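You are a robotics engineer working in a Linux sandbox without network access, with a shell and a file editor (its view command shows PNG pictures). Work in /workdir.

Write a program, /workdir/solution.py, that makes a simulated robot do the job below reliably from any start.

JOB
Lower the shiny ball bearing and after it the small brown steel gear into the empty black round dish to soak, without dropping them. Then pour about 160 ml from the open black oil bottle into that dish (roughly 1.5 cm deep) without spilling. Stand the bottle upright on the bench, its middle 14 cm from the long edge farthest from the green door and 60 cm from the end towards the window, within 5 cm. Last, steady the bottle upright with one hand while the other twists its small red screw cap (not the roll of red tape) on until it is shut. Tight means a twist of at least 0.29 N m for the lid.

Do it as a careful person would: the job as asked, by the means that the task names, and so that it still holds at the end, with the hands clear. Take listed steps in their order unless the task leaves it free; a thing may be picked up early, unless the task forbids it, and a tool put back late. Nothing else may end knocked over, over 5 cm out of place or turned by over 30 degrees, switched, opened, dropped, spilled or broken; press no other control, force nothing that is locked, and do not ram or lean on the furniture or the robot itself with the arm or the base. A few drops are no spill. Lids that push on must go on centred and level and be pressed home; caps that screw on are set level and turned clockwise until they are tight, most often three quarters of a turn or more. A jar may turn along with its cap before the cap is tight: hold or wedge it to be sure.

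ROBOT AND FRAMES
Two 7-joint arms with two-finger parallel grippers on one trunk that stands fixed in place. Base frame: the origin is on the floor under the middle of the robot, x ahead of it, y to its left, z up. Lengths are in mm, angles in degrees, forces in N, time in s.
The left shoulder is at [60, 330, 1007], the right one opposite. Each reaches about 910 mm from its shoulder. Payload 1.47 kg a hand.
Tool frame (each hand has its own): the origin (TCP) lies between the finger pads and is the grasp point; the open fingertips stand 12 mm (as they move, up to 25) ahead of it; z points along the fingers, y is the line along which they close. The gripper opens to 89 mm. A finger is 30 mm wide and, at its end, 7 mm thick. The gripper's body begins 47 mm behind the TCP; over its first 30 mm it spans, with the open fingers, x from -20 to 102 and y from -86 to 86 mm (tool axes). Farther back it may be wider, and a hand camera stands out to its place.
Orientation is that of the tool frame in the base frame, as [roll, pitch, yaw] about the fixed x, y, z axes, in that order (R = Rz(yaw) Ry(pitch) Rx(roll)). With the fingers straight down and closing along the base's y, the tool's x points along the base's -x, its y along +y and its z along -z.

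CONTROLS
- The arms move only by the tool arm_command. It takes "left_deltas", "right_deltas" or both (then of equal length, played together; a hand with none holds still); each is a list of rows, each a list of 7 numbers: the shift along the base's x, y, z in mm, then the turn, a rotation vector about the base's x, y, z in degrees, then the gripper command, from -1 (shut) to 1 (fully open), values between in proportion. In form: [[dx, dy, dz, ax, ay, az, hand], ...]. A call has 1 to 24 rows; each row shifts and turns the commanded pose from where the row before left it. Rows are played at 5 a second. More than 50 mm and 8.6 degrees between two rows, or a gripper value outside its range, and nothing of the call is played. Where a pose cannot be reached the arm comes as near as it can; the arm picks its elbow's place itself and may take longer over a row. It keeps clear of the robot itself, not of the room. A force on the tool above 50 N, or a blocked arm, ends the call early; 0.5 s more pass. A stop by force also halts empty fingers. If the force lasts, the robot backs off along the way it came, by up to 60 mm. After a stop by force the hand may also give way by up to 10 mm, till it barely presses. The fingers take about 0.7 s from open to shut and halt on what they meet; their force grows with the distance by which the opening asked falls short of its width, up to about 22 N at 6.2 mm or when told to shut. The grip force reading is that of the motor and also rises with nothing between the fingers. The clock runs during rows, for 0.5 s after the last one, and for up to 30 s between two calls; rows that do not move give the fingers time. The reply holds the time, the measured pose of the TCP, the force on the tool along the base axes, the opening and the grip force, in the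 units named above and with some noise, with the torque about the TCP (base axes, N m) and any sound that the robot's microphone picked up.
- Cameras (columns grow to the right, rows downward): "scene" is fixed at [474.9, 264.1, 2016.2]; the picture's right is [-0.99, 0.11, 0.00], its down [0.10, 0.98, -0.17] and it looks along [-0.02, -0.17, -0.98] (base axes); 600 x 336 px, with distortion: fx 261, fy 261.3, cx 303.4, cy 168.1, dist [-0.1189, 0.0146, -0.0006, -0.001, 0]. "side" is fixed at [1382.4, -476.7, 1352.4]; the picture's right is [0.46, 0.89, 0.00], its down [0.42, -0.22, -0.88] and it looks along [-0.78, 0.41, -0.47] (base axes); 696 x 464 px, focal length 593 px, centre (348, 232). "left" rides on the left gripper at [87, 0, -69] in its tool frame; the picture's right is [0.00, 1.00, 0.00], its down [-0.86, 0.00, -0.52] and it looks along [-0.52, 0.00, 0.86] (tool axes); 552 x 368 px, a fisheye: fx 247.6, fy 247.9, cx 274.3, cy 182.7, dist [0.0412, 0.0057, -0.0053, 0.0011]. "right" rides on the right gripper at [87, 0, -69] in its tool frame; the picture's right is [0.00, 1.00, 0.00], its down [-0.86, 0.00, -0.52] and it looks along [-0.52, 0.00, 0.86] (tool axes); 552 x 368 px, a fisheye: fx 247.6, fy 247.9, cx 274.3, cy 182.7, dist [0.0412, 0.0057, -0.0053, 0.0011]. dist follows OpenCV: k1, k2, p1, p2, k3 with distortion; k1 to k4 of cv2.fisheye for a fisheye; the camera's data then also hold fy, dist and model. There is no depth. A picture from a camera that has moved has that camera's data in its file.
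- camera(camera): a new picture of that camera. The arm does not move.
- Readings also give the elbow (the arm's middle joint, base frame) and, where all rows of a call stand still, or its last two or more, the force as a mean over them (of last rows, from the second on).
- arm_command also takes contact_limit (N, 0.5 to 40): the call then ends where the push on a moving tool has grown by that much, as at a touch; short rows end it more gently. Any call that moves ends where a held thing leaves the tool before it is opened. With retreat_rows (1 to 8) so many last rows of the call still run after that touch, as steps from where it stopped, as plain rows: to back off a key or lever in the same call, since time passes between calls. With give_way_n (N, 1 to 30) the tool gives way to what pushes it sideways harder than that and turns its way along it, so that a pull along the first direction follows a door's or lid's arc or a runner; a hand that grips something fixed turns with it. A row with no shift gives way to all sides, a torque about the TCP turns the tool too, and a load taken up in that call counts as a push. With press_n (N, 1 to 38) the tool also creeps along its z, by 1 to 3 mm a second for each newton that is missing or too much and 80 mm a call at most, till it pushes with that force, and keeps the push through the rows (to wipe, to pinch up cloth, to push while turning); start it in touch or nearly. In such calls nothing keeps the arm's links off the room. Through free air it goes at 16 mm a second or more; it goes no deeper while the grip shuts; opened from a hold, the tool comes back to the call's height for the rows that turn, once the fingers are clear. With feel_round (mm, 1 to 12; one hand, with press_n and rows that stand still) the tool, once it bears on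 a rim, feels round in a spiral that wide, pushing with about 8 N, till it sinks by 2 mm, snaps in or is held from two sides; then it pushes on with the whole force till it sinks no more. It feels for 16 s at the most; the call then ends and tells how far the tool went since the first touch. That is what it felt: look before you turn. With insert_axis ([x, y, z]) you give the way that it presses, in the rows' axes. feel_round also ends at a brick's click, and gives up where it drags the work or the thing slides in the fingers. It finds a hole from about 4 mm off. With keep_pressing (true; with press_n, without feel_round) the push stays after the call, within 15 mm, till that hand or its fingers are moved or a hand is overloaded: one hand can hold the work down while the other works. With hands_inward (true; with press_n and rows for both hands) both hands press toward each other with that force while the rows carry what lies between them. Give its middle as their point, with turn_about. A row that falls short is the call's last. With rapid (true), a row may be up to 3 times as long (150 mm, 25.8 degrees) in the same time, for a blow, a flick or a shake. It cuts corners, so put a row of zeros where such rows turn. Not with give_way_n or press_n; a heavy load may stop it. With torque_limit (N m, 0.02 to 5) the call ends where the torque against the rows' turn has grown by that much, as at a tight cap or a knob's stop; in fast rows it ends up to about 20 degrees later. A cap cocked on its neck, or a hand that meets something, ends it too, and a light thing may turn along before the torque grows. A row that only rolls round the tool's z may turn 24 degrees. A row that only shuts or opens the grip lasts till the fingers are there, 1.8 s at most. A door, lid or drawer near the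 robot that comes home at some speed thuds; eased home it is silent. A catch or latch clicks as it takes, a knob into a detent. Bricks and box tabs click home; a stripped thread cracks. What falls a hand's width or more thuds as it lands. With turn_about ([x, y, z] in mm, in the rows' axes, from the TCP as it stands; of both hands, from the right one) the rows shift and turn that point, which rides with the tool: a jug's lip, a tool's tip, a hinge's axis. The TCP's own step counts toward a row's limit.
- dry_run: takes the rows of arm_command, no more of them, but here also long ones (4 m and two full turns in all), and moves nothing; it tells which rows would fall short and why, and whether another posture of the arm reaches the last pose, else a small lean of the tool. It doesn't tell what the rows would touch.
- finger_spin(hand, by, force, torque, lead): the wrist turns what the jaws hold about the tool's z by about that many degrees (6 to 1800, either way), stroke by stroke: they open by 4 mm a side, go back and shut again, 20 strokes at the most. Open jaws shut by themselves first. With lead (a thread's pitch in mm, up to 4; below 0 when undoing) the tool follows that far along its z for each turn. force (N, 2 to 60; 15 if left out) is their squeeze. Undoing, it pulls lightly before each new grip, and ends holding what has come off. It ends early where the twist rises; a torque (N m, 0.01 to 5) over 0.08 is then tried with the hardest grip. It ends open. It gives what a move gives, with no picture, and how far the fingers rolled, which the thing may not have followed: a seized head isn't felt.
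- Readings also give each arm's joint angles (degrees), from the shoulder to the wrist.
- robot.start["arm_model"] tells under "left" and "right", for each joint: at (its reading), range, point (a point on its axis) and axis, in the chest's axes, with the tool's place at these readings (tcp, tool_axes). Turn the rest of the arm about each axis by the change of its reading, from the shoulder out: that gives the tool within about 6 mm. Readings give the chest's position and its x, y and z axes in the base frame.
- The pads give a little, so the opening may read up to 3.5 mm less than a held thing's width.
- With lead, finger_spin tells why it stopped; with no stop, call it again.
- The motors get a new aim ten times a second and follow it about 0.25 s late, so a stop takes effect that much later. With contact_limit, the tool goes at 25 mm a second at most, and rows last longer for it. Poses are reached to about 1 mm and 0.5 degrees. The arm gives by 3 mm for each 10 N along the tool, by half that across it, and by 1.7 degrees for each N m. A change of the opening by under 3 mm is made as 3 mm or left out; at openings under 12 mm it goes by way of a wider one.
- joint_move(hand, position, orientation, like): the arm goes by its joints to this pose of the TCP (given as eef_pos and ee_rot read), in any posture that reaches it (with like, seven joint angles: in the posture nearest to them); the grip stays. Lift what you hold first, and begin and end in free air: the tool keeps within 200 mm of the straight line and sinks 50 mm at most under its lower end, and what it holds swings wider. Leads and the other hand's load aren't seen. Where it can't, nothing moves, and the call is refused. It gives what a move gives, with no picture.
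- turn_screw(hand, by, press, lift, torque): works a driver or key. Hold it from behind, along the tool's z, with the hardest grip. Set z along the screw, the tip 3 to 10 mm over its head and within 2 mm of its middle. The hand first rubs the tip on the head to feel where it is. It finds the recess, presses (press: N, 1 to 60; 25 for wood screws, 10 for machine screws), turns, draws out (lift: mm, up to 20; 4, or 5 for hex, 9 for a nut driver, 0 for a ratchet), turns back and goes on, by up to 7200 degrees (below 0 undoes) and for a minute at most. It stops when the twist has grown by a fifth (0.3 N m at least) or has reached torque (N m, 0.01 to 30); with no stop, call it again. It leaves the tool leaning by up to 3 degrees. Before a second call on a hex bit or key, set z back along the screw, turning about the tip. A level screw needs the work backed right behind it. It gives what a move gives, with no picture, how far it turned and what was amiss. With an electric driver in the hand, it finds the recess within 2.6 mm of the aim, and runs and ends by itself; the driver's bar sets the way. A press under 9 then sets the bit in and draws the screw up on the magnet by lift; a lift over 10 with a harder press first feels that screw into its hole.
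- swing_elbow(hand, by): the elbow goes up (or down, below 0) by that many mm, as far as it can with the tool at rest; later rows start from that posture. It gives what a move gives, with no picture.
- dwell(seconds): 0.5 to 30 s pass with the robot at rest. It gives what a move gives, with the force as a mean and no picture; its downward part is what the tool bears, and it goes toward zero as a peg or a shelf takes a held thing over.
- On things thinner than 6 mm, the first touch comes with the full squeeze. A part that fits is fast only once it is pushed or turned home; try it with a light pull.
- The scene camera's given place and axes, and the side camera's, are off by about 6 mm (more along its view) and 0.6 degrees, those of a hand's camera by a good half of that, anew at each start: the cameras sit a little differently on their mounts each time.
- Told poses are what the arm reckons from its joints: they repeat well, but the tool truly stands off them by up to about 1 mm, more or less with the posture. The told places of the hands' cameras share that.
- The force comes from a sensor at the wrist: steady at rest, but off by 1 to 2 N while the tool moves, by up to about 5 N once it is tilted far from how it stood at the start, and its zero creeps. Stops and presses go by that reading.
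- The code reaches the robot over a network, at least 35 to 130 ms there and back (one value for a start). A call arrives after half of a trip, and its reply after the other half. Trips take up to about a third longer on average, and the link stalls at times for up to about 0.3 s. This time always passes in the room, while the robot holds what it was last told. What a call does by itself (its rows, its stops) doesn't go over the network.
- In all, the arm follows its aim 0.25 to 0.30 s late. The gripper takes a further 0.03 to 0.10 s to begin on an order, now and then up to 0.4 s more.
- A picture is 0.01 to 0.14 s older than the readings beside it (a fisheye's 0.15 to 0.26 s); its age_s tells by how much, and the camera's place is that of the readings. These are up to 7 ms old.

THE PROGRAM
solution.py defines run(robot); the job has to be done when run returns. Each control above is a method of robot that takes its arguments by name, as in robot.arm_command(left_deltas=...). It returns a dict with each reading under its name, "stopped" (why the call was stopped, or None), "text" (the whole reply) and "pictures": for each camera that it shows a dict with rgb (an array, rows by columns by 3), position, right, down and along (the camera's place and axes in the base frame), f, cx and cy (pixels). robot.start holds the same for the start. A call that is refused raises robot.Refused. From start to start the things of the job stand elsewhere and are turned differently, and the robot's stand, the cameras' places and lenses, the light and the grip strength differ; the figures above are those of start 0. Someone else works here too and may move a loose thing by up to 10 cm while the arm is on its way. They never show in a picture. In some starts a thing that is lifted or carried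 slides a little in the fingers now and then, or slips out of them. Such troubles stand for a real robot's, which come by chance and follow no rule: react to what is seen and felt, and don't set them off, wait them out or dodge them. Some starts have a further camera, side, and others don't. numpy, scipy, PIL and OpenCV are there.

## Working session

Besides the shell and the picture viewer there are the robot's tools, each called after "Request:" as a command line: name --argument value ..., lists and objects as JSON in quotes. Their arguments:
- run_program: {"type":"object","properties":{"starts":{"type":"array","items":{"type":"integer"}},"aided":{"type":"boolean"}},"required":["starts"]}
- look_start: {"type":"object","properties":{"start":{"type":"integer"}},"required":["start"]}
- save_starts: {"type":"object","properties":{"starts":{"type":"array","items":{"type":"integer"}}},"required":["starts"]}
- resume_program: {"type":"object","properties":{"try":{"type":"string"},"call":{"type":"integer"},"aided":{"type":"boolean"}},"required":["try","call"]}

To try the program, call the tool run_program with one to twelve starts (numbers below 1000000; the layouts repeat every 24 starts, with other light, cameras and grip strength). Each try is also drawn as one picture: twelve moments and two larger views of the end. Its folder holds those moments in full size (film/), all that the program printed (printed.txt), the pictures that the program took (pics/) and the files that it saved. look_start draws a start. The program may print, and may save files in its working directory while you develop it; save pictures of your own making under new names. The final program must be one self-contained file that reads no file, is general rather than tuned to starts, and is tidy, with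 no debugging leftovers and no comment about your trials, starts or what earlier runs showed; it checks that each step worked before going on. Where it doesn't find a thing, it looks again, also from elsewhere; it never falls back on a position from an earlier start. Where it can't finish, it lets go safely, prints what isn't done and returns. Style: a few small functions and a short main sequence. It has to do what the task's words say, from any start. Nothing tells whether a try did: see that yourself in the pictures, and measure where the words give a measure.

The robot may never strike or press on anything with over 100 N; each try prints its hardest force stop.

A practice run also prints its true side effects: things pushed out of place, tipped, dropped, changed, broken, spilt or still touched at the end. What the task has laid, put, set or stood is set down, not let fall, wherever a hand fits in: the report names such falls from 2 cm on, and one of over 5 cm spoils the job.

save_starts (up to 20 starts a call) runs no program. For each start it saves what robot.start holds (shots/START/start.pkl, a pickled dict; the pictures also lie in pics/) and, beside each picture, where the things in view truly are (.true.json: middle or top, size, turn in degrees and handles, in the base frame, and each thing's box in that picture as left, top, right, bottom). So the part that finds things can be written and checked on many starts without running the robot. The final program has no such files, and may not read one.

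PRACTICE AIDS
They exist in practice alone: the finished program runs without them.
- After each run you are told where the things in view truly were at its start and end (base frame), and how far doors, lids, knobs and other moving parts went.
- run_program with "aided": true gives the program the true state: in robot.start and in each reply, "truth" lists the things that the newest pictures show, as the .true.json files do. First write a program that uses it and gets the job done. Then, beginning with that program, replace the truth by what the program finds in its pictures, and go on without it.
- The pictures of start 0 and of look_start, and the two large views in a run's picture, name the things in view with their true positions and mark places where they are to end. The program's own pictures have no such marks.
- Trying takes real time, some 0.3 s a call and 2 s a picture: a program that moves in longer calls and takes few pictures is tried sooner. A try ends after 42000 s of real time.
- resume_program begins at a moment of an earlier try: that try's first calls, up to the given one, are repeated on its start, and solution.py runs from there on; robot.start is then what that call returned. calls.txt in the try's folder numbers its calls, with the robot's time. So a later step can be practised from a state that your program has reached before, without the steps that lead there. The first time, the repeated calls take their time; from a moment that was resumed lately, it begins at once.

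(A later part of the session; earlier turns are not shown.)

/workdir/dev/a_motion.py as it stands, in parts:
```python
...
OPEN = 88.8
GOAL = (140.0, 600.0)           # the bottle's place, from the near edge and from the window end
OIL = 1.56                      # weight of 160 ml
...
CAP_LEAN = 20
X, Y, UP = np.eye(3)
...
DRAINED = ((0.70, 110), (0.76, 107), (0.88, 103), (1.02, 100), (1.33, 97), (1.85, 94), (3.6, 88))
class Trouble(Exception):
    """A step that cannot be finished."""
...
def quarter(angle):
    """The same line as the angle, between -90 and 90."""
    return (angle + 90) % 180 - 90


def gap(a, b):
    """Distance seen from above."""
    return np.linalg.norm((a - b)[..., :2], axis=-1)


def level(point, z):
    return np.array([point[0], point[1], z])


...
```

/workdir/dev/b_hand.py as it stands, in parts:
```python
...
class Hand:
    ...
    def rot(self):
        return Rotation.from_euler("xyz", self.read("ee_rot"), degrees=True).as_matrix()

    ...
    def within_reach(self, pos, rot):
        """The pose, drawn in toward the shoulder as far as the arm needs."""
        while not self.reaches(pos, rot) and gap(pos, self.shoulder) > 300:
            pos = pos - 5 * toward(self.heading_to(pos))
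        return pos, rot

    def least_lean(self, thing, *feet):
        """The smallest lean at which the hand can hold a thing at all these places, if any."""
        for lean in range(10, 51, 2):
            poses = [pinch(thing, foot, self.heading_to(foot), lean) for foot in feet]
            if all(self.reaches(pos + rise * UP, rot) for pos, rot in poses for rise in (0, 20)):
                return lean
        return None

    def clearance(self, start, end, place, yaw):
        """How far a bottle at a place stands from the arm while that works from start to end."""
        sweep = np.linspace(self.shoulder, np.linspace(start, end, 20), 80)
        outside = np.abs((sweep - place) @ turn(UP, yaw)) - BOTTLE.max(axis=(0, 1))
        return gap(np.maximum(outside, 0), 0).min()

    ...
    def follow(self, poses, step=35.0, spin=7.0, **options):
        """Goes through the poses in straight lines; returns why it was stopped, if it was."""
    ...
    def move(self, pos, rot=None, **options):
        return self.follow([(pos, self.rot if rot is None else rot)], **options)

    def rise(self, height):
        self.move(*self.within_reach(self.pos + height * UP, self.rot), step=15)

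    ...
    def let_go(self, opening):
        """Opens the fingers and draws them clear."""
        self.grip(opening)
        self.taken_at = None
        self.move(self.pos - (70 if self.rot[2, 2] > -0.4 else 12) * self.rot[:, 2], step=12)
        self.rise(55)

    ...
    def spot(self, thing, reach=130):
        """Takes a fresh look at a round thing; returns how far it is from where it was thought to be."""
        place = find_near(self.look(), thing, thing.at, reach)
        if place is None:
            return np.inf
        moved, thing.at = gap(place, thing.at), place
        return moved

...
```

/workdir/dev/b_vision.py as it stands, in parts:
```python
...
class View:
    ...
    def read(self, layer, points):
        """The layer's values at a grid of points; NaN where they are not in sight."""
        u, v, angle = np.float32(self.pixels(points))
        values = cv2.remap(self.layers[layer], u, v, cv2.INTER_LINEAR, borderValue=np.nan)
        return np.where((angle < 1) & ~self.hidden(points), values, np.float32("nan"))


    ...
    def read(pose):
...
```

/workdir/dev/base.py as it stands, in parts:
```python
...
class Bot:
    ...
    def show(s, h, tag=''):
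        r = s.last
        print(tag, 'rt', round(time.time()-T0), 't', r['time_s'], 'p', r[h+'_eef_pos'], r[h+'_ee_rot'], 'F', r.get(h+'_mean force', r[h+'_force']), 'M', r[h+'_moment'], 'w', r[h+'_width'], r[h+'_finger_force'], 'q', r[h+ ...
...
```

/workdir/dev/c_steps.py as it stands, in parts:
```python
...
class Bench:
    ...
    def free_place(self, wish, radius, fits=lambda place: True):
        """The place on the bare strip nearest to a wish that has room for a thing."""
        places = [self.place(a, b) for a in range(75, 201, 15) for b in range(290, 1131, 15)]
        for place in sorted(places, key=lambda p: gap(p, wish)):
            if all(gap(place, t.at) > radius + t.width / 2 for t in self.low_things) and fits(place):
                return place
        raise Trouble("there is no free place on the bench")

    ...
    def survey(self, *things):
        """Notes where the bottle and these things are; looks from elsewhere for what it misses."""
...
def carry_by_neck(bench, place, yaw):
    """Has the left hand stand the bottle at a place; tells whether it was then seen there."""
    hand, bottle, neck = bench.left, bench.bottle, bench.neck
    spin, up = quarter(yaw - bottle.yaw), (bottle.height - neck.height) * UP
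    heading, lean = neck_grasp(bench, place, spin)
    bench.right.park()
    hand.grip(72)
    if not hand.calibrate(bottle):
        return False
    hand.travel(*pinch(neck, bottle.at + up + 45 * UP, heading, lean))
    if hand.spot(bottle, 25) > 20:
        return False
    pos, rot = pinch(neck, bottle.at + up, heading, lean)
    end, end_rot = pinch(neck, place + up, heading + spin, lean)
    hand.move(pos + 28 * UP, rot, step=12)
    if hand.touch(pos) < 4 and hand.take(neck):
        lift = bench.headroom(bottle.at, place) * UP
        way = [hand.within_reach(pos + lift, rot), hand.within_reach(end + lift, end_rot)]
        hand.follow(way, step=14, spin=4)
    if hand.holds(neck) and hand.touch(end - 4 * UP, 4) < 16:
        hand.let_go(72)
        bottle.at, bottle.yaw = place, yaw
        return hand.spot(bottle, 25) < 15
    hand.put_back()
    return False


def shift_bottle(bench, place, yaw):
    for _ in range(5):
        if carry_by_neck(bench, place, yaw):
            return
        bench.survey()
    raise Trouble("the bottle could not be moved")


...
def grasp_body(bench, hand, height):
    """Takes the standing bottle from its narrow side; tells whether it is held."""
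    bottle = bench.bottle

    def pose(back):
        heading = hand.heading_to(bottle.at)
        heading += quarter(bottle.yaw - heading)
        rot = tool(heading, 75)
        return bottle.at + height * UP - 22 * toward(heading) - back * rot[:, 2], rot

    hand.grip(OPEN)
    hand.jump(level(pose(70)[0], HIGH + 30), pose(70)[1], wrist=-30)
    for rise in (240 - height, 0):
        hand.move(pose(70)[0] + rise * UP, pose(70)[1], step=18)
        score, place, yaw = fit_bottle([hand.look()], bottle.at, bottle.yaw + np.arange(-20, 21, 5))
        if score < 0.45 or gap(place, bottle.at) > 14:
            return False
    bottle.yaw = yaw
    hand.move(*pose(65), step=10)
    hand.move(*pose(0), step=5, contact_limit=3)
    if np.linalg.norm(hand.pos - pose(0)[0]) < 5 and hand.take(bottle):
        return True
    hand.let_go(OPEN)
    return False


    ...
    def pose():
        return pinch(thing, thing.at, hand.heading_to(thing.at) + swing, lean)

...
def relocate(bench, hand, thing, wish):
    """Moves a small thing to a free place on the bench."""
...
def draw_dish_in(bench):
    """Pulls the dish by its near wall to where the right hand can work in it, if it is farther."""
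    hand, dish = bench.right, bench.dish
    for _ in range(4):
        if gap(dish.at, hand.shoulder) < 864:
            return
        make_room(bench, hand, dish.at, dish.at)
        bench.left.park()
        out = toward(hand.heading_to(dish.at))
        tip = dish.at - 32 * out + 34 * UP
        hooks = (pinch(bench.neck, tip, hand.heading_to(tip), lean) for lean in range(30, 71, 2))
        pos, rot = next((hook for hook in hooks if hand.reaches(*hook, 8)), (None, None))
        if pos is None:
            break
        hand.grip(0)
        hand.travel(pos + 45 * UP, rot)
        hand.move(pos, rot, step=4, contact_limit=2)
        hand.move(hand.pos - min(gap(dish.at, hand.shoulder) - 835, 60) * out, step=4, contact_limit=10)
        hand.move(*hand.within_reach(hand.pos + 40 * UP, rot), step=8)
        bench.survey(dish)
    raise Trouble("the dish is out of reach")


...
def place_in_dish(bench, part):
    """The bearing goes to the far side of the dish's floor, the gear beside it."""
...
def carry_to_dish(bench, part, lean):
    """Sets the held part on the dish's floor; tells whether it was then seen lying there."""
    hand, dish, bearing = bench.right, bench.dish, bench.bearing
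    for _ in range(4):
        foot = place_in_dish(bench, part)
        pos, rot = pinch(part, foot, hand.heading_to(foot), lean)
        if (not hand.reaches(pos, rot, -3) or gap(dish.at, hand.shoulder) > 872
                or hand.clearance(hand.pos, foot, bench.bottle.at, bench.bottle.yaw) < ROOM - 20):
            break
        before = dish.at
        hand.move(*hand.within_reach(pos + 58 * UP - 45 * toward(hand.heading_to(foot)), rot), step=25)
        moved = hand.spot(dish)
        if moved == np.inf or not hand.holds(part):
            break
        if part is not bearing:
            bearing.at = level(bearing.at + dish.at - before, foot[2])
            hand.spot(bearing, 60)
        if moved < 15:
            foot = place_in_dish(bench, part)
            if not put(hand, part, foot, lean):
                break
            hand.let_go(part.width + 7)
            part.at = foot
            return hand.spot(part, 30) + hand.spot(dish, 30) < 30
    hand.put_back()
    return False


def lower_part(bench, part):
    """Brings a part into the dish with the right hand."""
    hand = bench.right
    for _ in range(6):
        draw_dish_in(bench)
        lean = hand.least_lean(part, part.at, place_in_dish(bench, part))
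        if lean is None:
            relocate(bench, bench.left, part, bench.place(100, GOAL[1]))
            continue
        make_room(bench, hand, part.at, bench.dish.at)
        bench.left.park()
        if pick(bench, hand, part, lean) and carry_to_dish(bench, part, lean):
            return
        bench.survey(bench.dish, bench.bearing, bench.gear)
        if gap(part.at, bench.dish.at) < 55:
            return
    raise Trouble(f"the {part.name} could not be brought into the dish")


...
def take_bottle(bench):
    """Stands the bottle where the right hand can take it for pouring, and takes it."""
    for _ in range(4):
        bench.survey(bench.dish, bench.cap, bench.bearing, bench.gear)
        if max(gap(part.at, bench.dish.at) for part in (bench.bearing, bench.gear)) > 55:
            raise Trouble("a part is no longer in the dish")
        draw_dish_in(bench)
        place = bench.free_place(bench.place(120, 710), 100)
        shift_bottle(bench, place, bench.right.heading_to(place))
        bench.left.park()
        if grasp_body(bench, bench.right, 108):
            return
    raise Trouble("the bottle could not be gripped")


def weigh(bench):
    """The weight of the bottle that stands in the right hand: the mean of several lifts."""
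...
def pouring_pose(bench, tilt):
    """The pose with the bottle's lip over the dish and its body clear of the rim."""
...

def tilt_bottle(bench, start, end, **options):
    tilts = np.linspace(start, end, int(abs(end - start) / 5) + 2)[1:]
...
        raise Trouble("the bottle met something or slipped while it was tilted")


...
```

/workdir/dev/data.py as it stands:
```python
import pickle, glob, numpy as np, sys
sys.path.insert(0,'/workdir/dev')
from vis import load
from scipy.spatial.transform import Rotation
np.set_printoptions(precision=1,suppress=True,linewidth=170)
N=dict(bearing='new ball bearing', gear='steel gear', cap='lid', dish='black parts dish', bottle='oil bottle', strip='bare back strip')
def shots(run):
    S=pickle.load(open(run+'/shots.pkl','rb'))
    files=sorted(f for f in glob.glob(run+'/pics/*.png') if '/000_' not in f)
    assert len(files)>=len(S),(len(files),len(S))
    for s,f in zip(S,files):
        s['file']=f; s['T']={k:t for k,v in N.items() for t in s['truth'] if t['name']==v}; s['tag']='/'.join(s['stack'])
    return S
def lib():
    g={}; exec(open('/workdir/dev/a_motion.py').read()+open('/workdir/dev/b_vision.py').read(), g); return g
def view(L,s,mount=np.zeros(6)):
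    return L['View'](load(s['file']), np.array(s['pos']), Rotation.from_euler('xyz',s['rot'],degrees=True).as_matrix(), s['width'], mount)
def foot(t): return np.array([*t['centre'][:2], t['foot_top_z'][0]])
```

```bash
    tilts = np.linspace(start, end, int(abs(end - start) / 5) + 2)[1:]
    if bench.right.follow([pouring_pose(bench, tilt) for tilt in tilts], **options):
        raise Trouble("the bottle met something or slipped while it was tilted")


def watch_dish(bench):
    """Looks at the dish with the left hand's camera; returns how far it has moved."""
    hand = bench.left
    for shift in (0, 50, -50):
        aim = np.array([130 + shift, -230, 0])
        pos = level(bench.dish.at - aim, HIGH + 20)
        hand.move(*hand.within_reach(pos, tool(np.degrees(np.arctan2(aim[1], aim[0])), 45)))
        if (moved := hand.spot(bench.dish)) < np.inf:
            return moved
    raise Trouble("the dish is not to be seen")


def meter(hand, amount):
    """Waits while oil runs out, till the amount is gone or the flow ends; returns what is gone.

    The wrist's readings hold only at rest, so what runs while the hand moves is reckoned from the flow.
    """
    forces = [hand.lift_force() for _ in range(4)][1:]
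    at_first = UNFELT * (forces[2] - forces[0])
    while True:
        flow = (forces[-1] - forces[-3]) / 2
        gone = at_first + forces[-1] - forces[0] + flow
        if gone + flow / 2 > amount or flow < 0.012:
            return gone
        forces.append(hand.lift_force())


def pour(bench, amount, tilt):
    """Pours an amount into the dish and stands the bottle back; returns the amount felt."""
    hand = bench.right
    pos, rot = pouring_pose(bench, 0)
    hand.follow([(level(hand.pos, pos[2]), hand.rot), (pos, rot)], step=18, spin=5)
    tilt_bottle(bench, 0, 50, step=18)
    for _ in range(4):
        if watch_dish(bench) < 8:
            break
        hand.move(*pouring_pose(bench, 50), step=15)
    else:
        raise Trouble("the dish does not stay in its place")
    tilt_bottle(bench, 50, 82, step=18)
    tilt_bottle(bench, 82, tilt, step=18)
    gone = meter(hand, amount)
    tilt_bottle(bench, tilt, 0, step=25, spin=8)
    bench.left.park()
    pos, rot = hand.taken_at
    hand.follow([(level(pos, hand.pos[2]), rot), (pos + 25 * UP, rot)], step=18, spin=5)
    if not hand.holds(bench.bottle) or hand.touch(pos - 5 * UP, 4) > 22:
        raise Trouble("the bottle could not be stood back")
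    hand.taken_at = hand.pos, hand.rot
    return gone


def pour_oil(bench):
    """Pours by feel, checks by weighing the bottle, and tops up if that shows too little."""
    take_bottle(bench)
    full = weight = weigh(bench)
    felt = poured = 0.0
    for steeper in (0, 2, 5):
        tilt = np.interp(weight - (OIL - poured) - 0.25, *np.transpose(DRAINED))
        felt += pour(bench, OIL - poured, tilt + steeper)
        weight = weigh(bench)
        poured = (felt + full - weight) / 2
        if poured > OIL - 0.14:
            break
    bench.right.let_go(OPEN)
    print(f"Poured about {160 * poured / OIL:.0f} ml.")
    if abs(poured - OIL) > 0.3:
        print("Not done: that is not the 160 ml asked for.")


# ---------------------------------------------------------------- the bottle's place and its cap

def stand_bottle(bench):
    """Stands the bottle at its goal, turned for the left hand and with room beside the cap."""
    for _ in range(4):
        goal, bottle, cap = bench.place(*GOAL), bench.bottle, bench.cap
        yaw = bench.left.heading_to(goal) - 8
        if bench.right.clearance(cap.at, cap.at, goal, yaw) < 92 or bench.right.least_lean(cap, cap.at) > CAP_LEAN:
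            relocate(bench, bench.right, cap, bench.place(GOAL[0] - 20, GOAL[1] - 200))
        elif gap(bottle.at, goal) > 20 or abs(quarter(bottle.yaw - yaw)) > 16:
            shift_bottle(bench, goal, yaw)
        else:
            return
    raise Trouble("the bottle could not be stood in its place")


def seat_cap(bench):
    """Sets the held cap level on the neck; tells whether it went down over it."""
    hand, bottle = bench.right, bench.bottle

    def pose(height, back=0):
        heading = hand.heading_to(bottle.at) + 36
        return pinch(bench.cap, bottle.at + (bottle.height + height) * UP - back * toward(heading), heading, CAP_LEAN)

    for height in (65, 35):
        hand.travel(*pose(height, 50))
        if hand.spot(bottle, 20) == np.inf or not hand.holds(bench.cap):
            return False
    hand.follow([pose(35), pose(10)], step=12)
    deep = pose(-21)[0]
    if hand.touch(deep, 5) > 10:
        hand.rows([np.zeros(6)] * 3, press_n=8, feel_round=5, insert_axis=[0, 0, -1])
    return hand.holds(bench.cap) and hand.pos[2] - deep[2] < 13


def twist_cap(bench):
    """Screws the seated cap on, stroke by stroke; tells whether it came tight as a thread does."""
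    hand, axis, turned, stopped = bench.right, bench.bottle.at, 0, False
    for _ in range(10):
        pos, rot = hand.pos, hand.rot
        arc = [(axis + turn(UP, -a) @ (pos - axis) - a / 90 * UP, turn(UP, -a) @ rot) for a in range(3, 73, 3)]
        was_stopped, stopped = stopped, hand.follow(arc, torque_limit=TIGHT)
        stroke = np.degrees(Rotation.from_matrix(hand.rot @ rot.T).magnitude())
        if stopped and not turned:
            hand.move(pos, rot)
            return False
        turned += stroke
        hand.taken_at = None
        if stopped and was_stopped and stroke < 12 and turned > 150:
            return True
        hand.grip(bench.cap.width + 12)
        hand.move(pos - stroke / 90 * UP, rot)
        hand.grip(0)
        if not hand.holds(bench.cap):
            return False
    raise Trouble("the cap does not come tight")


def cap_bottle(bench):
    """The left hand steadies the bottle while the right one fetches the cap and screws it on."""
    left, right, cap = bench.left, bench.right, bench.cap
    for _ in range(5):
        stand_bottle(bench)
        right.park()
        if grasp_body(bench, left, 88):
            tight = pick(bench, right, cap, CAP_LEAN, -15) and seat_cap(bench) and twist_cap(bench)
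            lift_off(bench)
            left.let_go(OPEN)
            left.park()
            if tight:
                return
        bench.survey(cap)
    raise Trouble("the cap could not be put on")


def lift_off(bench):
    """Clears the right hand away from the bottle, laying back the cap if that is still loose in it."""
    hand = bench.right
    if hand.taken_at:
        hand.rise(35)
    hand.put_back()
    hand.park()


# ---------------------------------------------------------------- the job

def run(robot):
    bench = Bench(robot)
    steps = {"finding the things": lambda: bench.survey(*bench.low_things),
             "lowering the bearing": lambda: lower_part(bench, bench.bearing),
             "lowering the gear": lambda: lower_part(bench, bench.gear),
             "pouring the oil": lambda: pour_oil(bench),
             "standing the bottle in its place": lambda: stand_bottle(bench),
             "capping the bottle": lambda: cap_bottle(bench)}
    for index, step in enumerate(steps.values()):
        try:
            step()
        except (Trouble, robot.Refused) as trouble:
            print(f"Not done: {', '.join(list(steps)[index:])} ({trouble}).")
            break
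    for hand in (bench.right, bench.left):
        try:
            if hand.opening == 0:
                hand.put_back()
            hand.park()
        except robot.Refused as refusal:
            print(f"The {hand.name} hand could not be cleared away ({refusal}).")
WEIGHINGS, UNFELT = 6, 1.2
E
cat dev/a_motion.py dev/b_vision.py dev/b_hand.py dev/c_steps.py > /tmp/s.py && python3 -c "
exec(open('/tmp/s.py').read())" && wc /tmp/s.py
```

```text
  973  5387 43169 /tmp/s.py
```

```bash
cd /workdir && python3 - <<'E'
s=open('dev/c_steps.py').read()
def rep(a,b):
    global s
    assert s.count(a)==1,(s.count(a),a); s=s.replace(a,b)
rep("range(75, 201, 15) for b in range(290, 1131, 15)","range(80, 201, 15) for b in range(300, 1141, 15)")
rep("    bottle.yaw = yaw\n    hand.move(*pose(65)","    bottle.at, bottle.yaw = place, yaw\n    hand.move(*pose(65)")
rep('''        hand.move(pos, rot, step=4, contact_limit=2)
        hand.move(hand.pos - min(gap(dish.at, hand.shoulder) - 835, 60) * out, step=4, contact_limit=10)
        hand.move(*hand.within_reach(hand.pos + 40 * UP, rot), step=8)
''','''        if hand.spot(dish) < 12 and not hand.move(pos, rot, step=4, contact_limit=3):
            hand.move(pos - min(gap(dish.at, hand.shoulder) - 835, 60) * out, step=4, contact_limit=10)
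        hand.rise(40)
''')
rep('''        before = dish.at
''','')
rep("bearing.at = level(bearing.at + dish.at - before, foot[2])\n            hand.spot(bearing, 60)","bearing.at = place_in_dish(bench, bearing)\n            hand.spot(bearing, 70)")
rep("bench.survey(bench.dish, bench.bearing, bench.gear)","bench.survey(bench.dish, part)")
rep('''        bench.survey(bench.dish, bench.cap, bench.bearing, bench.gear)
        if max(gap(part.at, bench.dish.at) for part in (bench.bearing, bench.gear)) > 55:
            raise Trouble("a part is no longer in the dish")
''','''        bench.survey(bench.dish, bench.cap)
''')
rep('''def tilt_bottle(bench, start, end, **options):
    tilts = np.linspace(start, end, int(abs(end - start) / 5) + 2)[1:]
    if bench.right.follow([pouring_pose(bench, tilt) for tilt in tilts], **options):
''','''def tilt_bottle(bench, end, step=18):
    hand = bench.right
    start = np.degrees(np.arccos(min(hand.rot[2] @ hand.taken_at[1][2], 1)))
    tilts = np.linspace(start, end, int(abs(end - start) / 5) + 2)[1:]
    if hand.follow([pouring_pose(bench, tilt) for tilt in tilts], step=step):
''')
rep("tilt_bottle(bench, 0, 50, step=18)","tilt_bottle(bench, 50)")
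rep('''    tilt_bottle(bench, 50, 82, step=18)
    tilt_bottle(bench, 82, tilt, step=18)
    gone = meter(hand, amount)
    tilt_bottle(bench, tilt, 0, step=25, spin=8)
''','''    try:
        tilt_bottle(bench, 82)
        tilt_bottle(bench, tilt)
        gone = meter(hand, amount)
    finally:
        tilt_bottle(bench, 0, step=25)
''')
rep("for _ in range(4)][1:]","for _ in range(3)]")
rep("6, 1.2","6, 0.7")
rep('''        if bench.right.clearance(cap.at, cap.at, goal, yaw) < 92 or bench.right.least_lean(cap, cap.at) > CAP_LEAN:
            relocate(bench, bench.right, cap, bench.place(GOAL[0] - 20, GOAL[1] - 200))
        elif gap(bottle.at, goal) > 20 or abs(quarter(bottle.yaw - yaw)) > 16:
            shift_bottle(bench, goal, yaw)
        else:
            return
''','''        if bench.right.clearance(cap.at, cap.at, goal, yaw) < 92:
            relocate(bench, bench.right, cap, bench.place(GOAL[0] - 20, GOAL[1] - 200))
            continue
        place = bench.free_place(goal, 70)
        if gap(place, goal) > 40:
            raise Trouble("the bottle's place is taken")
        if gap(bottle.at, place) < 12 and abs(quarter(bottle.yaw - yaw)) < 16:
            return
        shift_bottle(bench, place, yaw)
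''')
rep("return hand.spot(bottle, 25) < 15","return hand.spot(bottle, 25) < 12")
open('dev/c_steps.py','w').write(s)
E
cat > dev/z_log.py <<'E'


import sys as _sys, os as _os, time as _time, pickle as _pickle, traceback as _tb
_T0 = _time.time(); _LOG = open('log.txt', 'w'); _SHOTS = []; _TRUTH = {}
_START = int(_os.getcwd().split('start')[-1]) if 'start' in _os.getcwd() else -1
_NAMES = dict(bearing='new ball bearing', gear='steel gear', cap='lid', dish='black parts dish', bottle='oil bottle')
def log(*a):
    print(*[np.round(x, 2) if isinstance(x, (float, np.ndarray, np.floating)) else x for x in a], file=_LOG, flush=True)
def _stack():
    return [x.name for x in _tb.extract_stack()[:-2] if x.name not in ('call', 'rows', 'f', 'run', '_run', '<module>', '<listcomp>', '<lambda>', '_run_code', '_run_module_as_main', 'run_path', '_run_module_code', 'move', 'follow', 'g', 'look')][-3:]
class _Spy:
    def __init__(s, robot): s._r = robot; s.start = robot.start; s.Refused = robot.Refused; s.n = 0
    def __getattr__(s, name):
        def f(**k):
            s.n += 1
            stack = _stack()
            try: r = getattr(s._r, name)(**k)
            except s._r.Refused as e:
                log(s.n, name, 'REFUSED', e, k); raise
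            h = k.get('hand') or k.get('camera') or ('left' if 'left_deltas' in k else 'right')
            if name != 'camera': s.last = r
            if name == 'camera':
                _TRUTH.update({t['name']: t for t in r.get('truth', [])})
                _SHOTS.append(dict(n=s.n, cam=h, stack=stack, truth=r.get('truth', []), pos=s.last.get(h+'_eef_pos'), rot=s.last.get(h+'_ee_rot'), width=s.last.get(h+'_width'), mount=getattr(_BENCH[0], h).mount))
                _pickle.dump(_SHOTS, open('shots.pkl', 'wb'))
            elif name != 'dwell':
                extra = [l for l in r['text'].split('\n') if l and not l.startswith(('left_', 'right_', 'time_s', 'chest', 'right joints', 'left joints'))]
                log(s.n, f"rt{_time.time()-_T0:.0f} t{r['time_s']:.1f}", h[0], '/'.join(stack), 'p', *r[h+'_eef_pos'], 'F', *r[h+'_force'], 'M', *r[h+'_moment'], 'w', r[h+'_width'], 'q', *[round(q) for q in r[h+'_joint angles']], *extra)
            elif 'lift_force' in stack:
                log('LF', stack[-2], r['time_s'], *r['right_mean force'])
            return r
        return f
def _err(name, place):
    t = _TRUTH.get(_NAMES.get(name))
    return '' if t is None or place is None else f"err {np.round(place[:2] - t['centre'][:2], 1)} tyaw {t['yaw']} tilt {t['tilt']} z {t['foot_top_z'][0]}"
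_LAST = [0]
def _wrap(name, show):
    inner = globals()[name]
    def g(*a, **k):
        out = inner(*a, **k); show(out, *a, **k); return out
    globals()[name] = g
_wrap('peak', lambda o, *a: _LAST.__setitem__(0, float(o[0])))
_wrap('find_near', lambda o, v, t, n, r: log('SEE', '/'.join(_stack()), t.name, _LAST[0], o, 'moved', None if o is None else float(gap(o, n)), _err(t.name, o)))
_wrap('find_round', lambda o, v, t, *a: log('SURVEY', t.name, _LAST[0], o, _err(t.name, o)))
_wrap('fit_bottle', lambda o, v, *a: log('SURVEY' if len(v) > 1 else 'SEE', 'outline', float(o[0]), o[1], float(o[2]), _err('bottle', o[1])))
_wrap('find_bench', lambda o, v: log('SURVEY bench', o and o[0], o and float(o[1][1, 0])))
_wrap('fit_mount', lambda o, *a: log('MOUNT', o))
_wrap('weigh', lambda o, *a: log('WEIGHT', float(o)))
_wrap('meter', lambda o, h, a: log('METER', float(a), float(o)))
_wrap('pour', lambda o, b, a, t: log('POUR', float(a), 'tilt', float(t), 'felt', float(o)))
for _n in ('pick', 'put', 'carry_to_dish', 'carry_by_neck', 'grasp_body', 'seat_cap', 'twist_cap'):
    _wrap(_n, lambda o, *a, _n=_n, **k: log('OK' if o else 'FAIL', _n))
_BENCH = []
_Bench = Bench
def Bench(robot):
    _BENCH.append(_Bench(robot)); return _BENCH[0]
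_run = run
def run(robot):
    try: _run(_Spy(robot))
    except Exception:
        log(_tb.format_exc()); raise
E
cat > dev/y_test.py <<'E'

SPILL = (51, 53, 55)
if _START in SPILL:
    WEIGHINGS = 12
    def lower_part(bench, part): pass
    def watch_dish(bench): return 0
    def pour_oil(bench):
        take_bottle(bench)
        full = weigh(bench)
        bench.dish.at = bench.dish.at + (-70, -170, 0)
        pour(bench, OIL, np.interp(full - OIL - 0.25, *np.transpose(DRAINED)))
        weigh(bench)
        raise Trouble('test over')
else:
    WEIGHINGS = 1
    def meter(hand, amount): return 0
    def pour_oil(bench):
        take_bottle(bench)
        weigh(bench)
        pour(bench, OIL, 70)
        bench.right.let_go(OPEN)
    _tilt = tilt_bottle
    def tilt_bottle(bench, end, step=18): _tilt(bench, min(end, 70), step)
E
cat > dev/build.sh <<'E'
#!/bin/bash
cd /workdir; cat dev/a_motion.py dev/b_vision.py dev/b_hand.py dev/c_steps.py "$@" > solution.py; python3 -m py_compile solution.py; rm -rf __pycache__
E
chmod +x dev/build.sh; dev/build.sh dev/z_log.py dev/y_test.py
python3 - <<'E'
s=open('/workdir/dev/data.py').read()
s=s.replace("exec(open('/workdir/dev/a_motion.py').read()+open('/workdir/dev/b_vision.py').read(), g)","exec(''.join(open(f'/workdir/dev/{f}.py').read() for f in ('a_motion','b_vision','b_hand','c_steps')), g)")
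open('/workdir/dev/data.py','w').write(s)
E
cat > dev/t_all.py <<'E'
import sys,os,warnings,time; sys.path.insert(0,'dev')
from data import *
L=lib()
class R: start={}
for run in sorted(glob.glob('runs/010_*'))[:int(sys.argv[1])]:
    S=shots(run)[:8]; V=[view(L,s) for s in S]; B=L['Bench'](R); B.look_over=lambda shift:V; t0=time.process_time()
    B.survey(*B.low_things); T={k:t for s in S for k,t in s['T'].items()}
    print(run[-2:],*[f"{t.name} {(t.at-foot(T[t.name]))[:2]}" for t in (B.bottle,*B.low_things)],f'{time.process_time()-t0:.0f}s')
E
python3 dev/t_all.py 12
```

```text
24 bottle [2.5 5.5] dish [0.6 0.4] cap [1.8 3.8] bearing [-1.4  1.3] gear [-3.1  0.8] 18s
25 bottle [ 3. -5.] dish [ 3.5 -1.2] cap [1.7 3.8] bearing [1.3 1.8] gear [-0.1  1.1] 18s
26 bottle [  1.  -13.5] dish [ 0.3 -4.2] cap [1.5 2.1] bearing [ 0.3 -0.6] gear [-0.3 -1.3] 18s
27 bottle [-2.5 -1.5] dish [-2.8 -0.9] cap [-1.7  5.7] bearing [-2.4  5.6] gear [-2.9  4.7] 17s
28 bottle [2. 3.] dish [-0.5 -1. ] cap [-0.2  4. ] bearing [0.3 2. ] gear [-0.2  1.2] 18s
29 bottle [-1.   4.5] dish [0.8 5.8] cap [1.  8.9] bearing [0.7 7.1] gear [-0.   9.7] 19s
30 bottle [ 4.5 -3.5] dish [ 3.3 -0.7] cap [4.4 2.3] bearing [ 3.4 -0.6] gear [ 2.4 -2.6] 18s
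31 bottle [1. 6.] dish [1.3 0.2] cap [0.3 5.4] bearing [0.7 3.4] gear [-0.4  0.9] 18s
32 bottle [3.5 1. ] dish [ 0.4 -8.5] cap [-1.5 -2.8] bearing [ 0.3 -1.7] gear [-1.3 -3.4] 18s
33 bottle [ 7.5 -2.5] dish [ 6.7 -6.1] cap [5. 3.] bearing [5.6 1.5] gear [5.8 1. ] 17s
37 bottle [ 0. -5.] dish [ 2.7 -7.1] cap [ 1.3 -1.3] bearing [ 1.2 -2.1] gear [ 0.6 -2.6] 17s
46 bottle [  1.  -20.5] dish [-1.5 -1.6] cap [-2.   2.1] bearing [-0.7  0.5] gear [-2.9 -0.6] 17s
```

```bash
cd /workdir; ls dev runs; cat dev/build.sh; wc -l dev/*.py; cat dev/a_motion.py
```

```text
dev:
a_motion.py
aided_build.py
b_aided.py
b_hand.py
b_vision.py
base.py
build.sh
c_steps.py
c_steps_old.py
data.py
e1.py
e2.py
e3.py
e4.py
kin.py
mont.py
mounts.pkl
t_all.py
t_b2.py
t_bench.py
t_bot.py
t_cal.py
t_fit.py
t_oil.py
t_ret.py
t_ring.py
t_shape.py
t_show.py
t_surv.py
vis.py
y_test.py
z_log.py

runs:
003_start0
004_start10
005_start6
006_start6
007_start1
007_start14
007_start17
007_start4
007_start7
008_start0
008_start14
009_start14
010_start24
010_start25
010_start26
010_start27
010_start28
010_start29
010_start30
010_start31
010_start32
010_start33
010_start37
010_start46
011_start0
011_start1
011_start10
011_start4
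011_start6
011_start7
012_start0
012_start10
012_start6
012_start7
#!/bin/bash
cd /workdir; cat dev/a_motion.py dev/b_vision.py dev/b_hand.py dev/c_steps.py "$@" > solution.py; python3 -m py_compile solution.py; rm -rf __pycache__
    94 dev/a_motion.py
   726 dev/aided_build.py
    42 dev/b_aided.py
   170 dev/b_hand.py
   188 dev/b_vision.py
    54 dev/base.py
   525 dev/c_steps.py
   482 dev/c_steps_old.py
    18 dev/data.py
    36 dev/e1.py
    50 dev/e2.py
    63 dev/e3.py
    98 dev/e4.py
    19 dev/kin.py
    12 dev/mont.py
     8 dev/t_all.py
     8 dev/t_b2.py
    10 dev/t_bench.py
    13 dev/t_bot.py
    13 dev/t_cal.py
    29 dev/t_fit.py
    15 dev/t_oil.py
    12 dev/t_ret.py
    28 dev/t_ring.py
    16 dev/t_shape.py
    21 dev/t_show.py
    17 dev/t_surv.py
    31 dev/vis.py
    23 dev/y_test.py
    61 dev/z_log.py
  2882 total
"""Soak a bearing and a gear in oil, then stand the oil bottle in its place and cap it.

Things are found with the hands' cameras by their round edges and outlines; the oil is metered by
its weight. Lengths are in mm, angles in degrees, forces in N. A thing's place is the middle of
its foot.
"""
import cv2
import numpy as np
from scipy.optimize import least_squares
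from scipy.spatial.transform import Rotation

BENCH = 750.0                   # height of the bench top
HIGH = 1030.0                   # a hand this high passes over everything on the bench
ROOM = 135.0                    # what a hand working near the bench keeps from the bottle
OPEN = 88.8
GOAL = (140.0, 600.0)           # the bottle's place, from the near edge and from the window end
OIL = 1.56                      # weight of 160 ml
TIGHT = 0.4                     # twist on the cap in N m
CAP_LEAN = 20
X, Y, UP = np.eye(3)

# Level cuts through the bottle: height, half length, half width, squareness.
BOTTLE_CUTS = ((0, 57, 28, 4.5), (150, 57.5, 28.5, 4.5), (170, 45, 26, 4.5), (185, 32, 21, 4),
               (203, 16.5, 16.5, 2), (223, 16.5, 16.5, 2))
# The weight that the bottle is left with when it has run out at a tilt.
DRAINED = ((0.70, 110), (0.76, 107), (0.88, 103), (1.02, 100), (1.33, 97), (1.85, 94), (3.6, 88))


class Trouble(Exception):
    """A step that cannot be finished."""


class Thing:
    """A thing of the job: its size, its looks and where it was last seen.

    A ring is a round edge: the picture's layer that shows it, its radius, the least rise of the
    layer across it going outward, and its heights on the side far from and near to the camera.
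    """

    def __init__(self, name, width, height, *rings):
        self.name, self.width, self.height, self.rings = name, width, height, rings
        self.at, self.yaw = None, 0.0


# ---------------------------------------------------------------- geometry

def turn(axis, angle):
    return Rotation.from_rotvec(np.radians(angle) * axis).as_matrix()


def toward(heading):
    return turn(UP, heading) @ X


def quarter(angle):
    """The same line as the angle, between -90 and 90."""
    return (angle + 90) % 180 - 90


def gap(a, b):
    """Distance seen from above."""
    return np.linalg.norm((a - b)[..., :2], axis=-1)


def level(point, z):
    return np.array([point[0], point[1], z])


def grid(low, high, step, z=BENCH):
    """Level points, x along the first axis and y along the second."""
    x, y = np.meshgrid(np.arange(low[0], high[0], step), np.arange(low[1], high[1], step), indexing="ij")
    return np.dstack([x, y, np.full(x.shape, z)])


def tool(heading, lean, roll=0.0):
    """Fingers down, leaning out toward the heading, with the camera on the far side."""
    return turn(UP, heading) @ turn(Y, -lean) @ turn(X, 180) @ turn(UP, roll)


def pinch(thing, foot, heading, lean):
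    """The pose that holds a round thing with the fingers' lowest corner just above its foot."""
    rot, tilt = tool(heading, lean), np.radians(max(lean, 1))
    ahead = np.clip(0.4 * thing.height / np.tan(2 * tilt), 0, 15 - thing.height / 2 * np.sin(tilt))
    tip = np.interp(thing.width, [32, 42], [24.8, 23.7])
    return foot + 1.5 * UP - ahead * toward(heading) - tip * rot[:, 2] + 15 * rot[:, 0], rot


def section(height, half_length, half_width, squareness):
    rim = np.array([toward(heading) for heading in range(0, 360, 10)])
    rim /= np.linalg.norm(rim, ord=squareness, axis=1, keepdims=True)
    return rim * (half_length, half_width, 0) + height * UP


BOTTLE = np.array([section(*cut) for cut in BOTTLE_CUTS])       # upright, its long side along x
```

```bash
cd /workdir; cat dev/b_vision.py
```

```text
# ---------------------------------------------------------------- seeing

class View:
    """A picture of a hand's fisheye camera, to be read at points in the room."""

    def __init__(self, picture, pos, rot, opening, mount):
        rgb = np.log(cv2.GaussianBlur(picture["rgb"].astype(np.float32), (0, 0), 0.7) + 4)
        self.layers = {"light": rgb.mean(axis=2), "red": rgb[..., 0] - rgb[..., 1:].mean(axis=2)}
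        self.picture, self.pos, self.rot, self.opening = picture, pos, rot, opening
        self.mount_on(mount)

    def mount_on(self, mount):
        """Corrects the camera's told place and axes by a shift and a turn in the tool's frame."""
        told = np.array([self.picture[axis] for axis in ("right", "down", "along")], float).T
        self.eye = self.picture["position"] + self.rot @ mount[:3]
        self.axes = Rotation.from_rotvec(self.rot @ mount[3:], degrees=True).as_matrix() @ told

    def pixels(self, points):
        """The points' columns, rows and angles off the camera's axis."""
        ray, lens = (points - self.eye) @ self.axes, self.picture
        side = np.hypot(ray[..., 0], ray[..., 1]) + 1e-9
        angle = np.arctan2(side, ray[..., 2])
        scale = angle * np.polyval([*lens["dist"][::-1], 1], angle ** 2) / side
        return lens["cx"] + lens["f"] * scale * ray[..., 0], lens["cy"] + lens["fy"] * scale * ray[..., 1], angle

    def hidden(self, points):
        """Which points lie behind the hand's own fingers or body."""
        eye, ray = (self.eye - self.pos) @ self.rot, (points - self.eye) @ self.rot
        hidden = np.zeros(points.shape[:-1], bool)
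        for x in (17, 6, -5, -16):
            _, y, z = np.moveaxis(eye + ray * ((x - eye[0]) / np.minimum(ray[..., :1], -1e-3)), -1, 0)
            out = np.abs(y) - self.opening / 2
            hidden |= (z < 26) & (out < np.clip(16 - 0.6 * z, 12, 42)) & ((out > -3) | (z < -38))
        return hidden

    def read(self, layer, points):
        """The layer's values at a grid of points; NaN where they are not in sight."""
        u, v, angle = np.float32(self.pixels(points))
        values = cv2.remap(self.layers[layer], u, v, cv2.INTER_LINEAR, borderValue=np.nan)
        return np.where((angle < 1) & ~self.hidden(points), values, np.float32("nan"))


def slopes(image, faint, blur=1.0):
    """Directions in which an image rises: unit vectors that fade out where the rise is faint."""
    slope = np.array(np.gradient(cv2.GaussianBlur(image, (int(4 * blur) + 1,) * 2, blur)))
    size = np.hypot(*slope)
    return slope * size / (size ** 2 + faint ** 2)


def peak(scores, points, spread):
    """A map's best score and the middle of the peak that has it."""
    top = np.unravel_index(scores.argmax(), scores.shape)
    weight = np.maximum(scores - 0.7 * scores[top], 0) * (gap(points, points[top]) < spread) + 1e-15
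    return scores[top], np.tensordot(weight, points, 2) / weight.sum()


def ring_map(view, thing, points, step):
    """How well a thing's rings show, up to 1, for a foot at each point of a grid."""
    away = np.moveaxis(points - view.eye, -1, 0)
    away, images, score = away[:2] / -away[2], {}, 1
    for index, (layer, radius, rise, far_height, near_height) in enumerate(thing.rings):
        field, in_sight = 0, 0
        for height, far in ((far_height, True), (near_height, False)):
            if (layer, height) not in images:
                images[layer, height] = view.read(layer, points + height * UP)
            normals = np.sign(rise) * slopes(images[layer, height], abs(rise) * step)
            in_sight = in_sight + np.isfinite(normals.sum(axis=0)) / 2
            field = field + np.nan_to_num(normals) * (((normals * away).sum(axis=0) > -0.12) == far)
        span = int(radius / step) + 2
        offset = np.mgrid[-span:span + 1, -span:span + 1] + 1e-9
        ring = np.maximum(1 - np.abs(np.hypot(*offset) - radius / step), 0)
        ring /= ring.sum()
        match = sum(cv2.filter2D(f, -1, k) for f, k in zip(field, ring * offset / np.hypot(*offset)))
        match /= np.maximum(cv2.filter2D(in_sight, -1, ring), 0.6)
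        score = score * np.maximum(cv2.dilate(match, np.ones((5, 5))) if index else match, 0)
    return score ** (1 / len(thing.rings))


def find_near(view, thing, near, reach):
    """The place of a round thing within reach of a point, if one view shows it clearly."""
    step, margin = (1.0 if thing.width < 60 else 2.0), reach + thing.width / 2 + 8
    points = grid(near - margin, near + margin, step, near[2])
    score, place = peak(ring_map(view, thing, points, step) * (gap(points, near) < reach), points, 4 * step)
    return place if score > 0.58 else None


def find_round(views, thing, low, high, allowed):
    """The allowed place of a round thing on which three views agree, if there is one."""
    step = 1.25 if thing.width < 60 else 3.0
    points, slack = grid(low, high, step), np.ones((2 * int(7 / step) + 1,) * 2)
    maps = np.sort([cv2.dilate(ring_map(view, thing, points, step), slack) for view in views], axis=0)
    score, place = peak(maps[-3:].mean(axis=0) * allowed(points), points, 14)
    return place if score > 0.48 else None


def fit_mount(views, thing, places):
    """The camera's shift and turn that make all sightings of a thing agree, if any do."""
    top = thing.height * UP
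    marks = np.ravel([view.pixels(place + top)[:2] for view, place in zip(views, places)])

    def misses(guess):
        for view in views:
            view.mount_on(guess[:6])
        pixels = np.ravel([view.pixels(level(guess[6:], BENCH) + top)[:2] for view in views])
        return np.r_[(pixels - marks) / 0.4, guess[:3] / 4, guess[3:6] / 0.35]

    fit = least_squares(misses, np.r_[np.zeros(6), places[0][:2]])
    return fit.x[:6] if np.abs(fit.fun).max() < 4 else None


def outline_reader(view, near):
    """A function that tells for a pose (x, y, yaw) how dark on light each bit of the bottle's outline is."""
    middle = level(near, BENCH + 150)
    distance = np.linalg.norm(middle - view.eye)
    axes = Rotation.align_vectors([middle - view.eye], [UP])[0].as_matrix()
    rise = slopes(view.read("light", grid((-190, -190), (190, 190), 1, 0) @ axes.T + middle), 0.02, 1.5)

    def read(pose):
        rays = (level(pose, BENCH) + BOTTLE @ turn(UP, pose[2]).T - view.eye) @ axes
        marks = np.int32(16 * (190 + distance * rays[..., 1::-1] / rays[..., 2:]))
        shape = np.zeros(rise.shape[1:], np.uint8)
        for pair in zip(marks, marks[1:]):
            cv2.fillConvexPoly(shape, cv2.convexHull(np.vstack(pair)), 1, shift=4)
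        outline = cv2.findContours(shape, cv2.RETR_EXTERNAL, cv2.CHAIN_APPROX_NONE)[0][0][:, 0]
        along = np.roll(outline, -3, axis=0) - np.roll(outline, 3, axis=0)
        down, across = rise[:, outline[:, 1], outline[:, 0]]
        return (down * along[:, 0] - across * along[:, 1]) / (np.hypot(*along.T) + 1e-9)

    return read


def fit_bottle(views, near, yaws):
    """The score, place and yaw of the bottle's best outline close to a point."""
    readers = [outline_reader(view, near) for view in views]

    def score(pose):
        match = np.concatenate([read(pose) for read in readers])
        return np.nansum(match) / max(np.isfinite(match).sum(), 300)

    shifts = range(-15, 16, 5)
    best = max(([near[0] + x, near[1] + y, yaw] for x in shifts for y in shifts for yaw in yaws), key=score)
    for step in (3.0, 2.0, 1.0, 0.5):
        best = max(best + (np.array(list(np.ndindex(3, 3, 5))) - (1, 1, 2)) * step, key=score)
    return score(best), level(best, BENCH), quarter(best[2])


def find_bottle(views, low, high, allowed):
    """The bottle's place and yaw: the best outline at the points over which all views show dark."""
    points, shades, fits = grid(low, high, 5), [], []
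    for view in views:
        bench = np.nanmedian(view.read("light", points))
        shades += [np.tanh((bench - view.read("light", points + h * UP)) / 0.5) for h in (110, 150, 180, 210)]
    dark = np.nansum(shades, axis=0) / (np.isfinite(shades).sum(axis=0) + 4)
    dark = cv2.GaussianBlur(dark, (0, 0), 2) * allowed(points)
    for _ in range(3):
        near = peak(dark, points, 5)[1]
        fits.append(fit_bottle(views, near, range(0, 180, 15)))
        dark[gap(points, near) < 22] = 0
    score, place, yaw = max(fits, key=lambda fit: fit[0])
    return (place, yaw) if score > 0.37 else (None, 0.0)


def edge_profiles(views, points, contrast):
    """For each view and each row of a grid, how much of the row is a sharp step from light to dark."""
    images = np.array([view.read("light", points) for view in views])
    step = np.minimum(*[np.roll(images, d, axis=1) - np.roll(images, -d, axis=1) for d in (1, 4)])
    return np.nansum(np.clip(3 * step / contrast - 1, 0, 1), axis=2)[:, 4:-4] / points.shape[1]


def outermost_edge(views, points, contrast):
    """The first row of a grid in which the light floor gives way to the bench."""
    strength = cv2.dilate(edge_profiles(views, points, contrast), np.ones((1, 5))).sum(axis=0)
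    rows = np.flatnonzero(strength > 1.1)
    return 4 + int(rows[rows < rows[0] + 9].mean()) if len(rows) else None


def find_bench(views):
    """The corner between the bench's near edge and its window end, and the bench's axes."""
    along = grid((300, -450), (750, 550), 3)
    axes = max((turn(UP, angle) for angle in range(-15, 16)),
               key=lambda axes: edge_profiles(views, along @ axes.T, 0.4).max(axis=1).sum())
    if row := outermost_edge(views, along @ axes.T, 0.4):
        across = grid((along[row, 0, 0], -900), (along[row, 0, 0] + 400, -300), 3).swapaxes(0, 1)
        if row := outermost_edge(views, across @ axes.T, 0.15):
            return axes @ across[row, 0], axes
    return None
```

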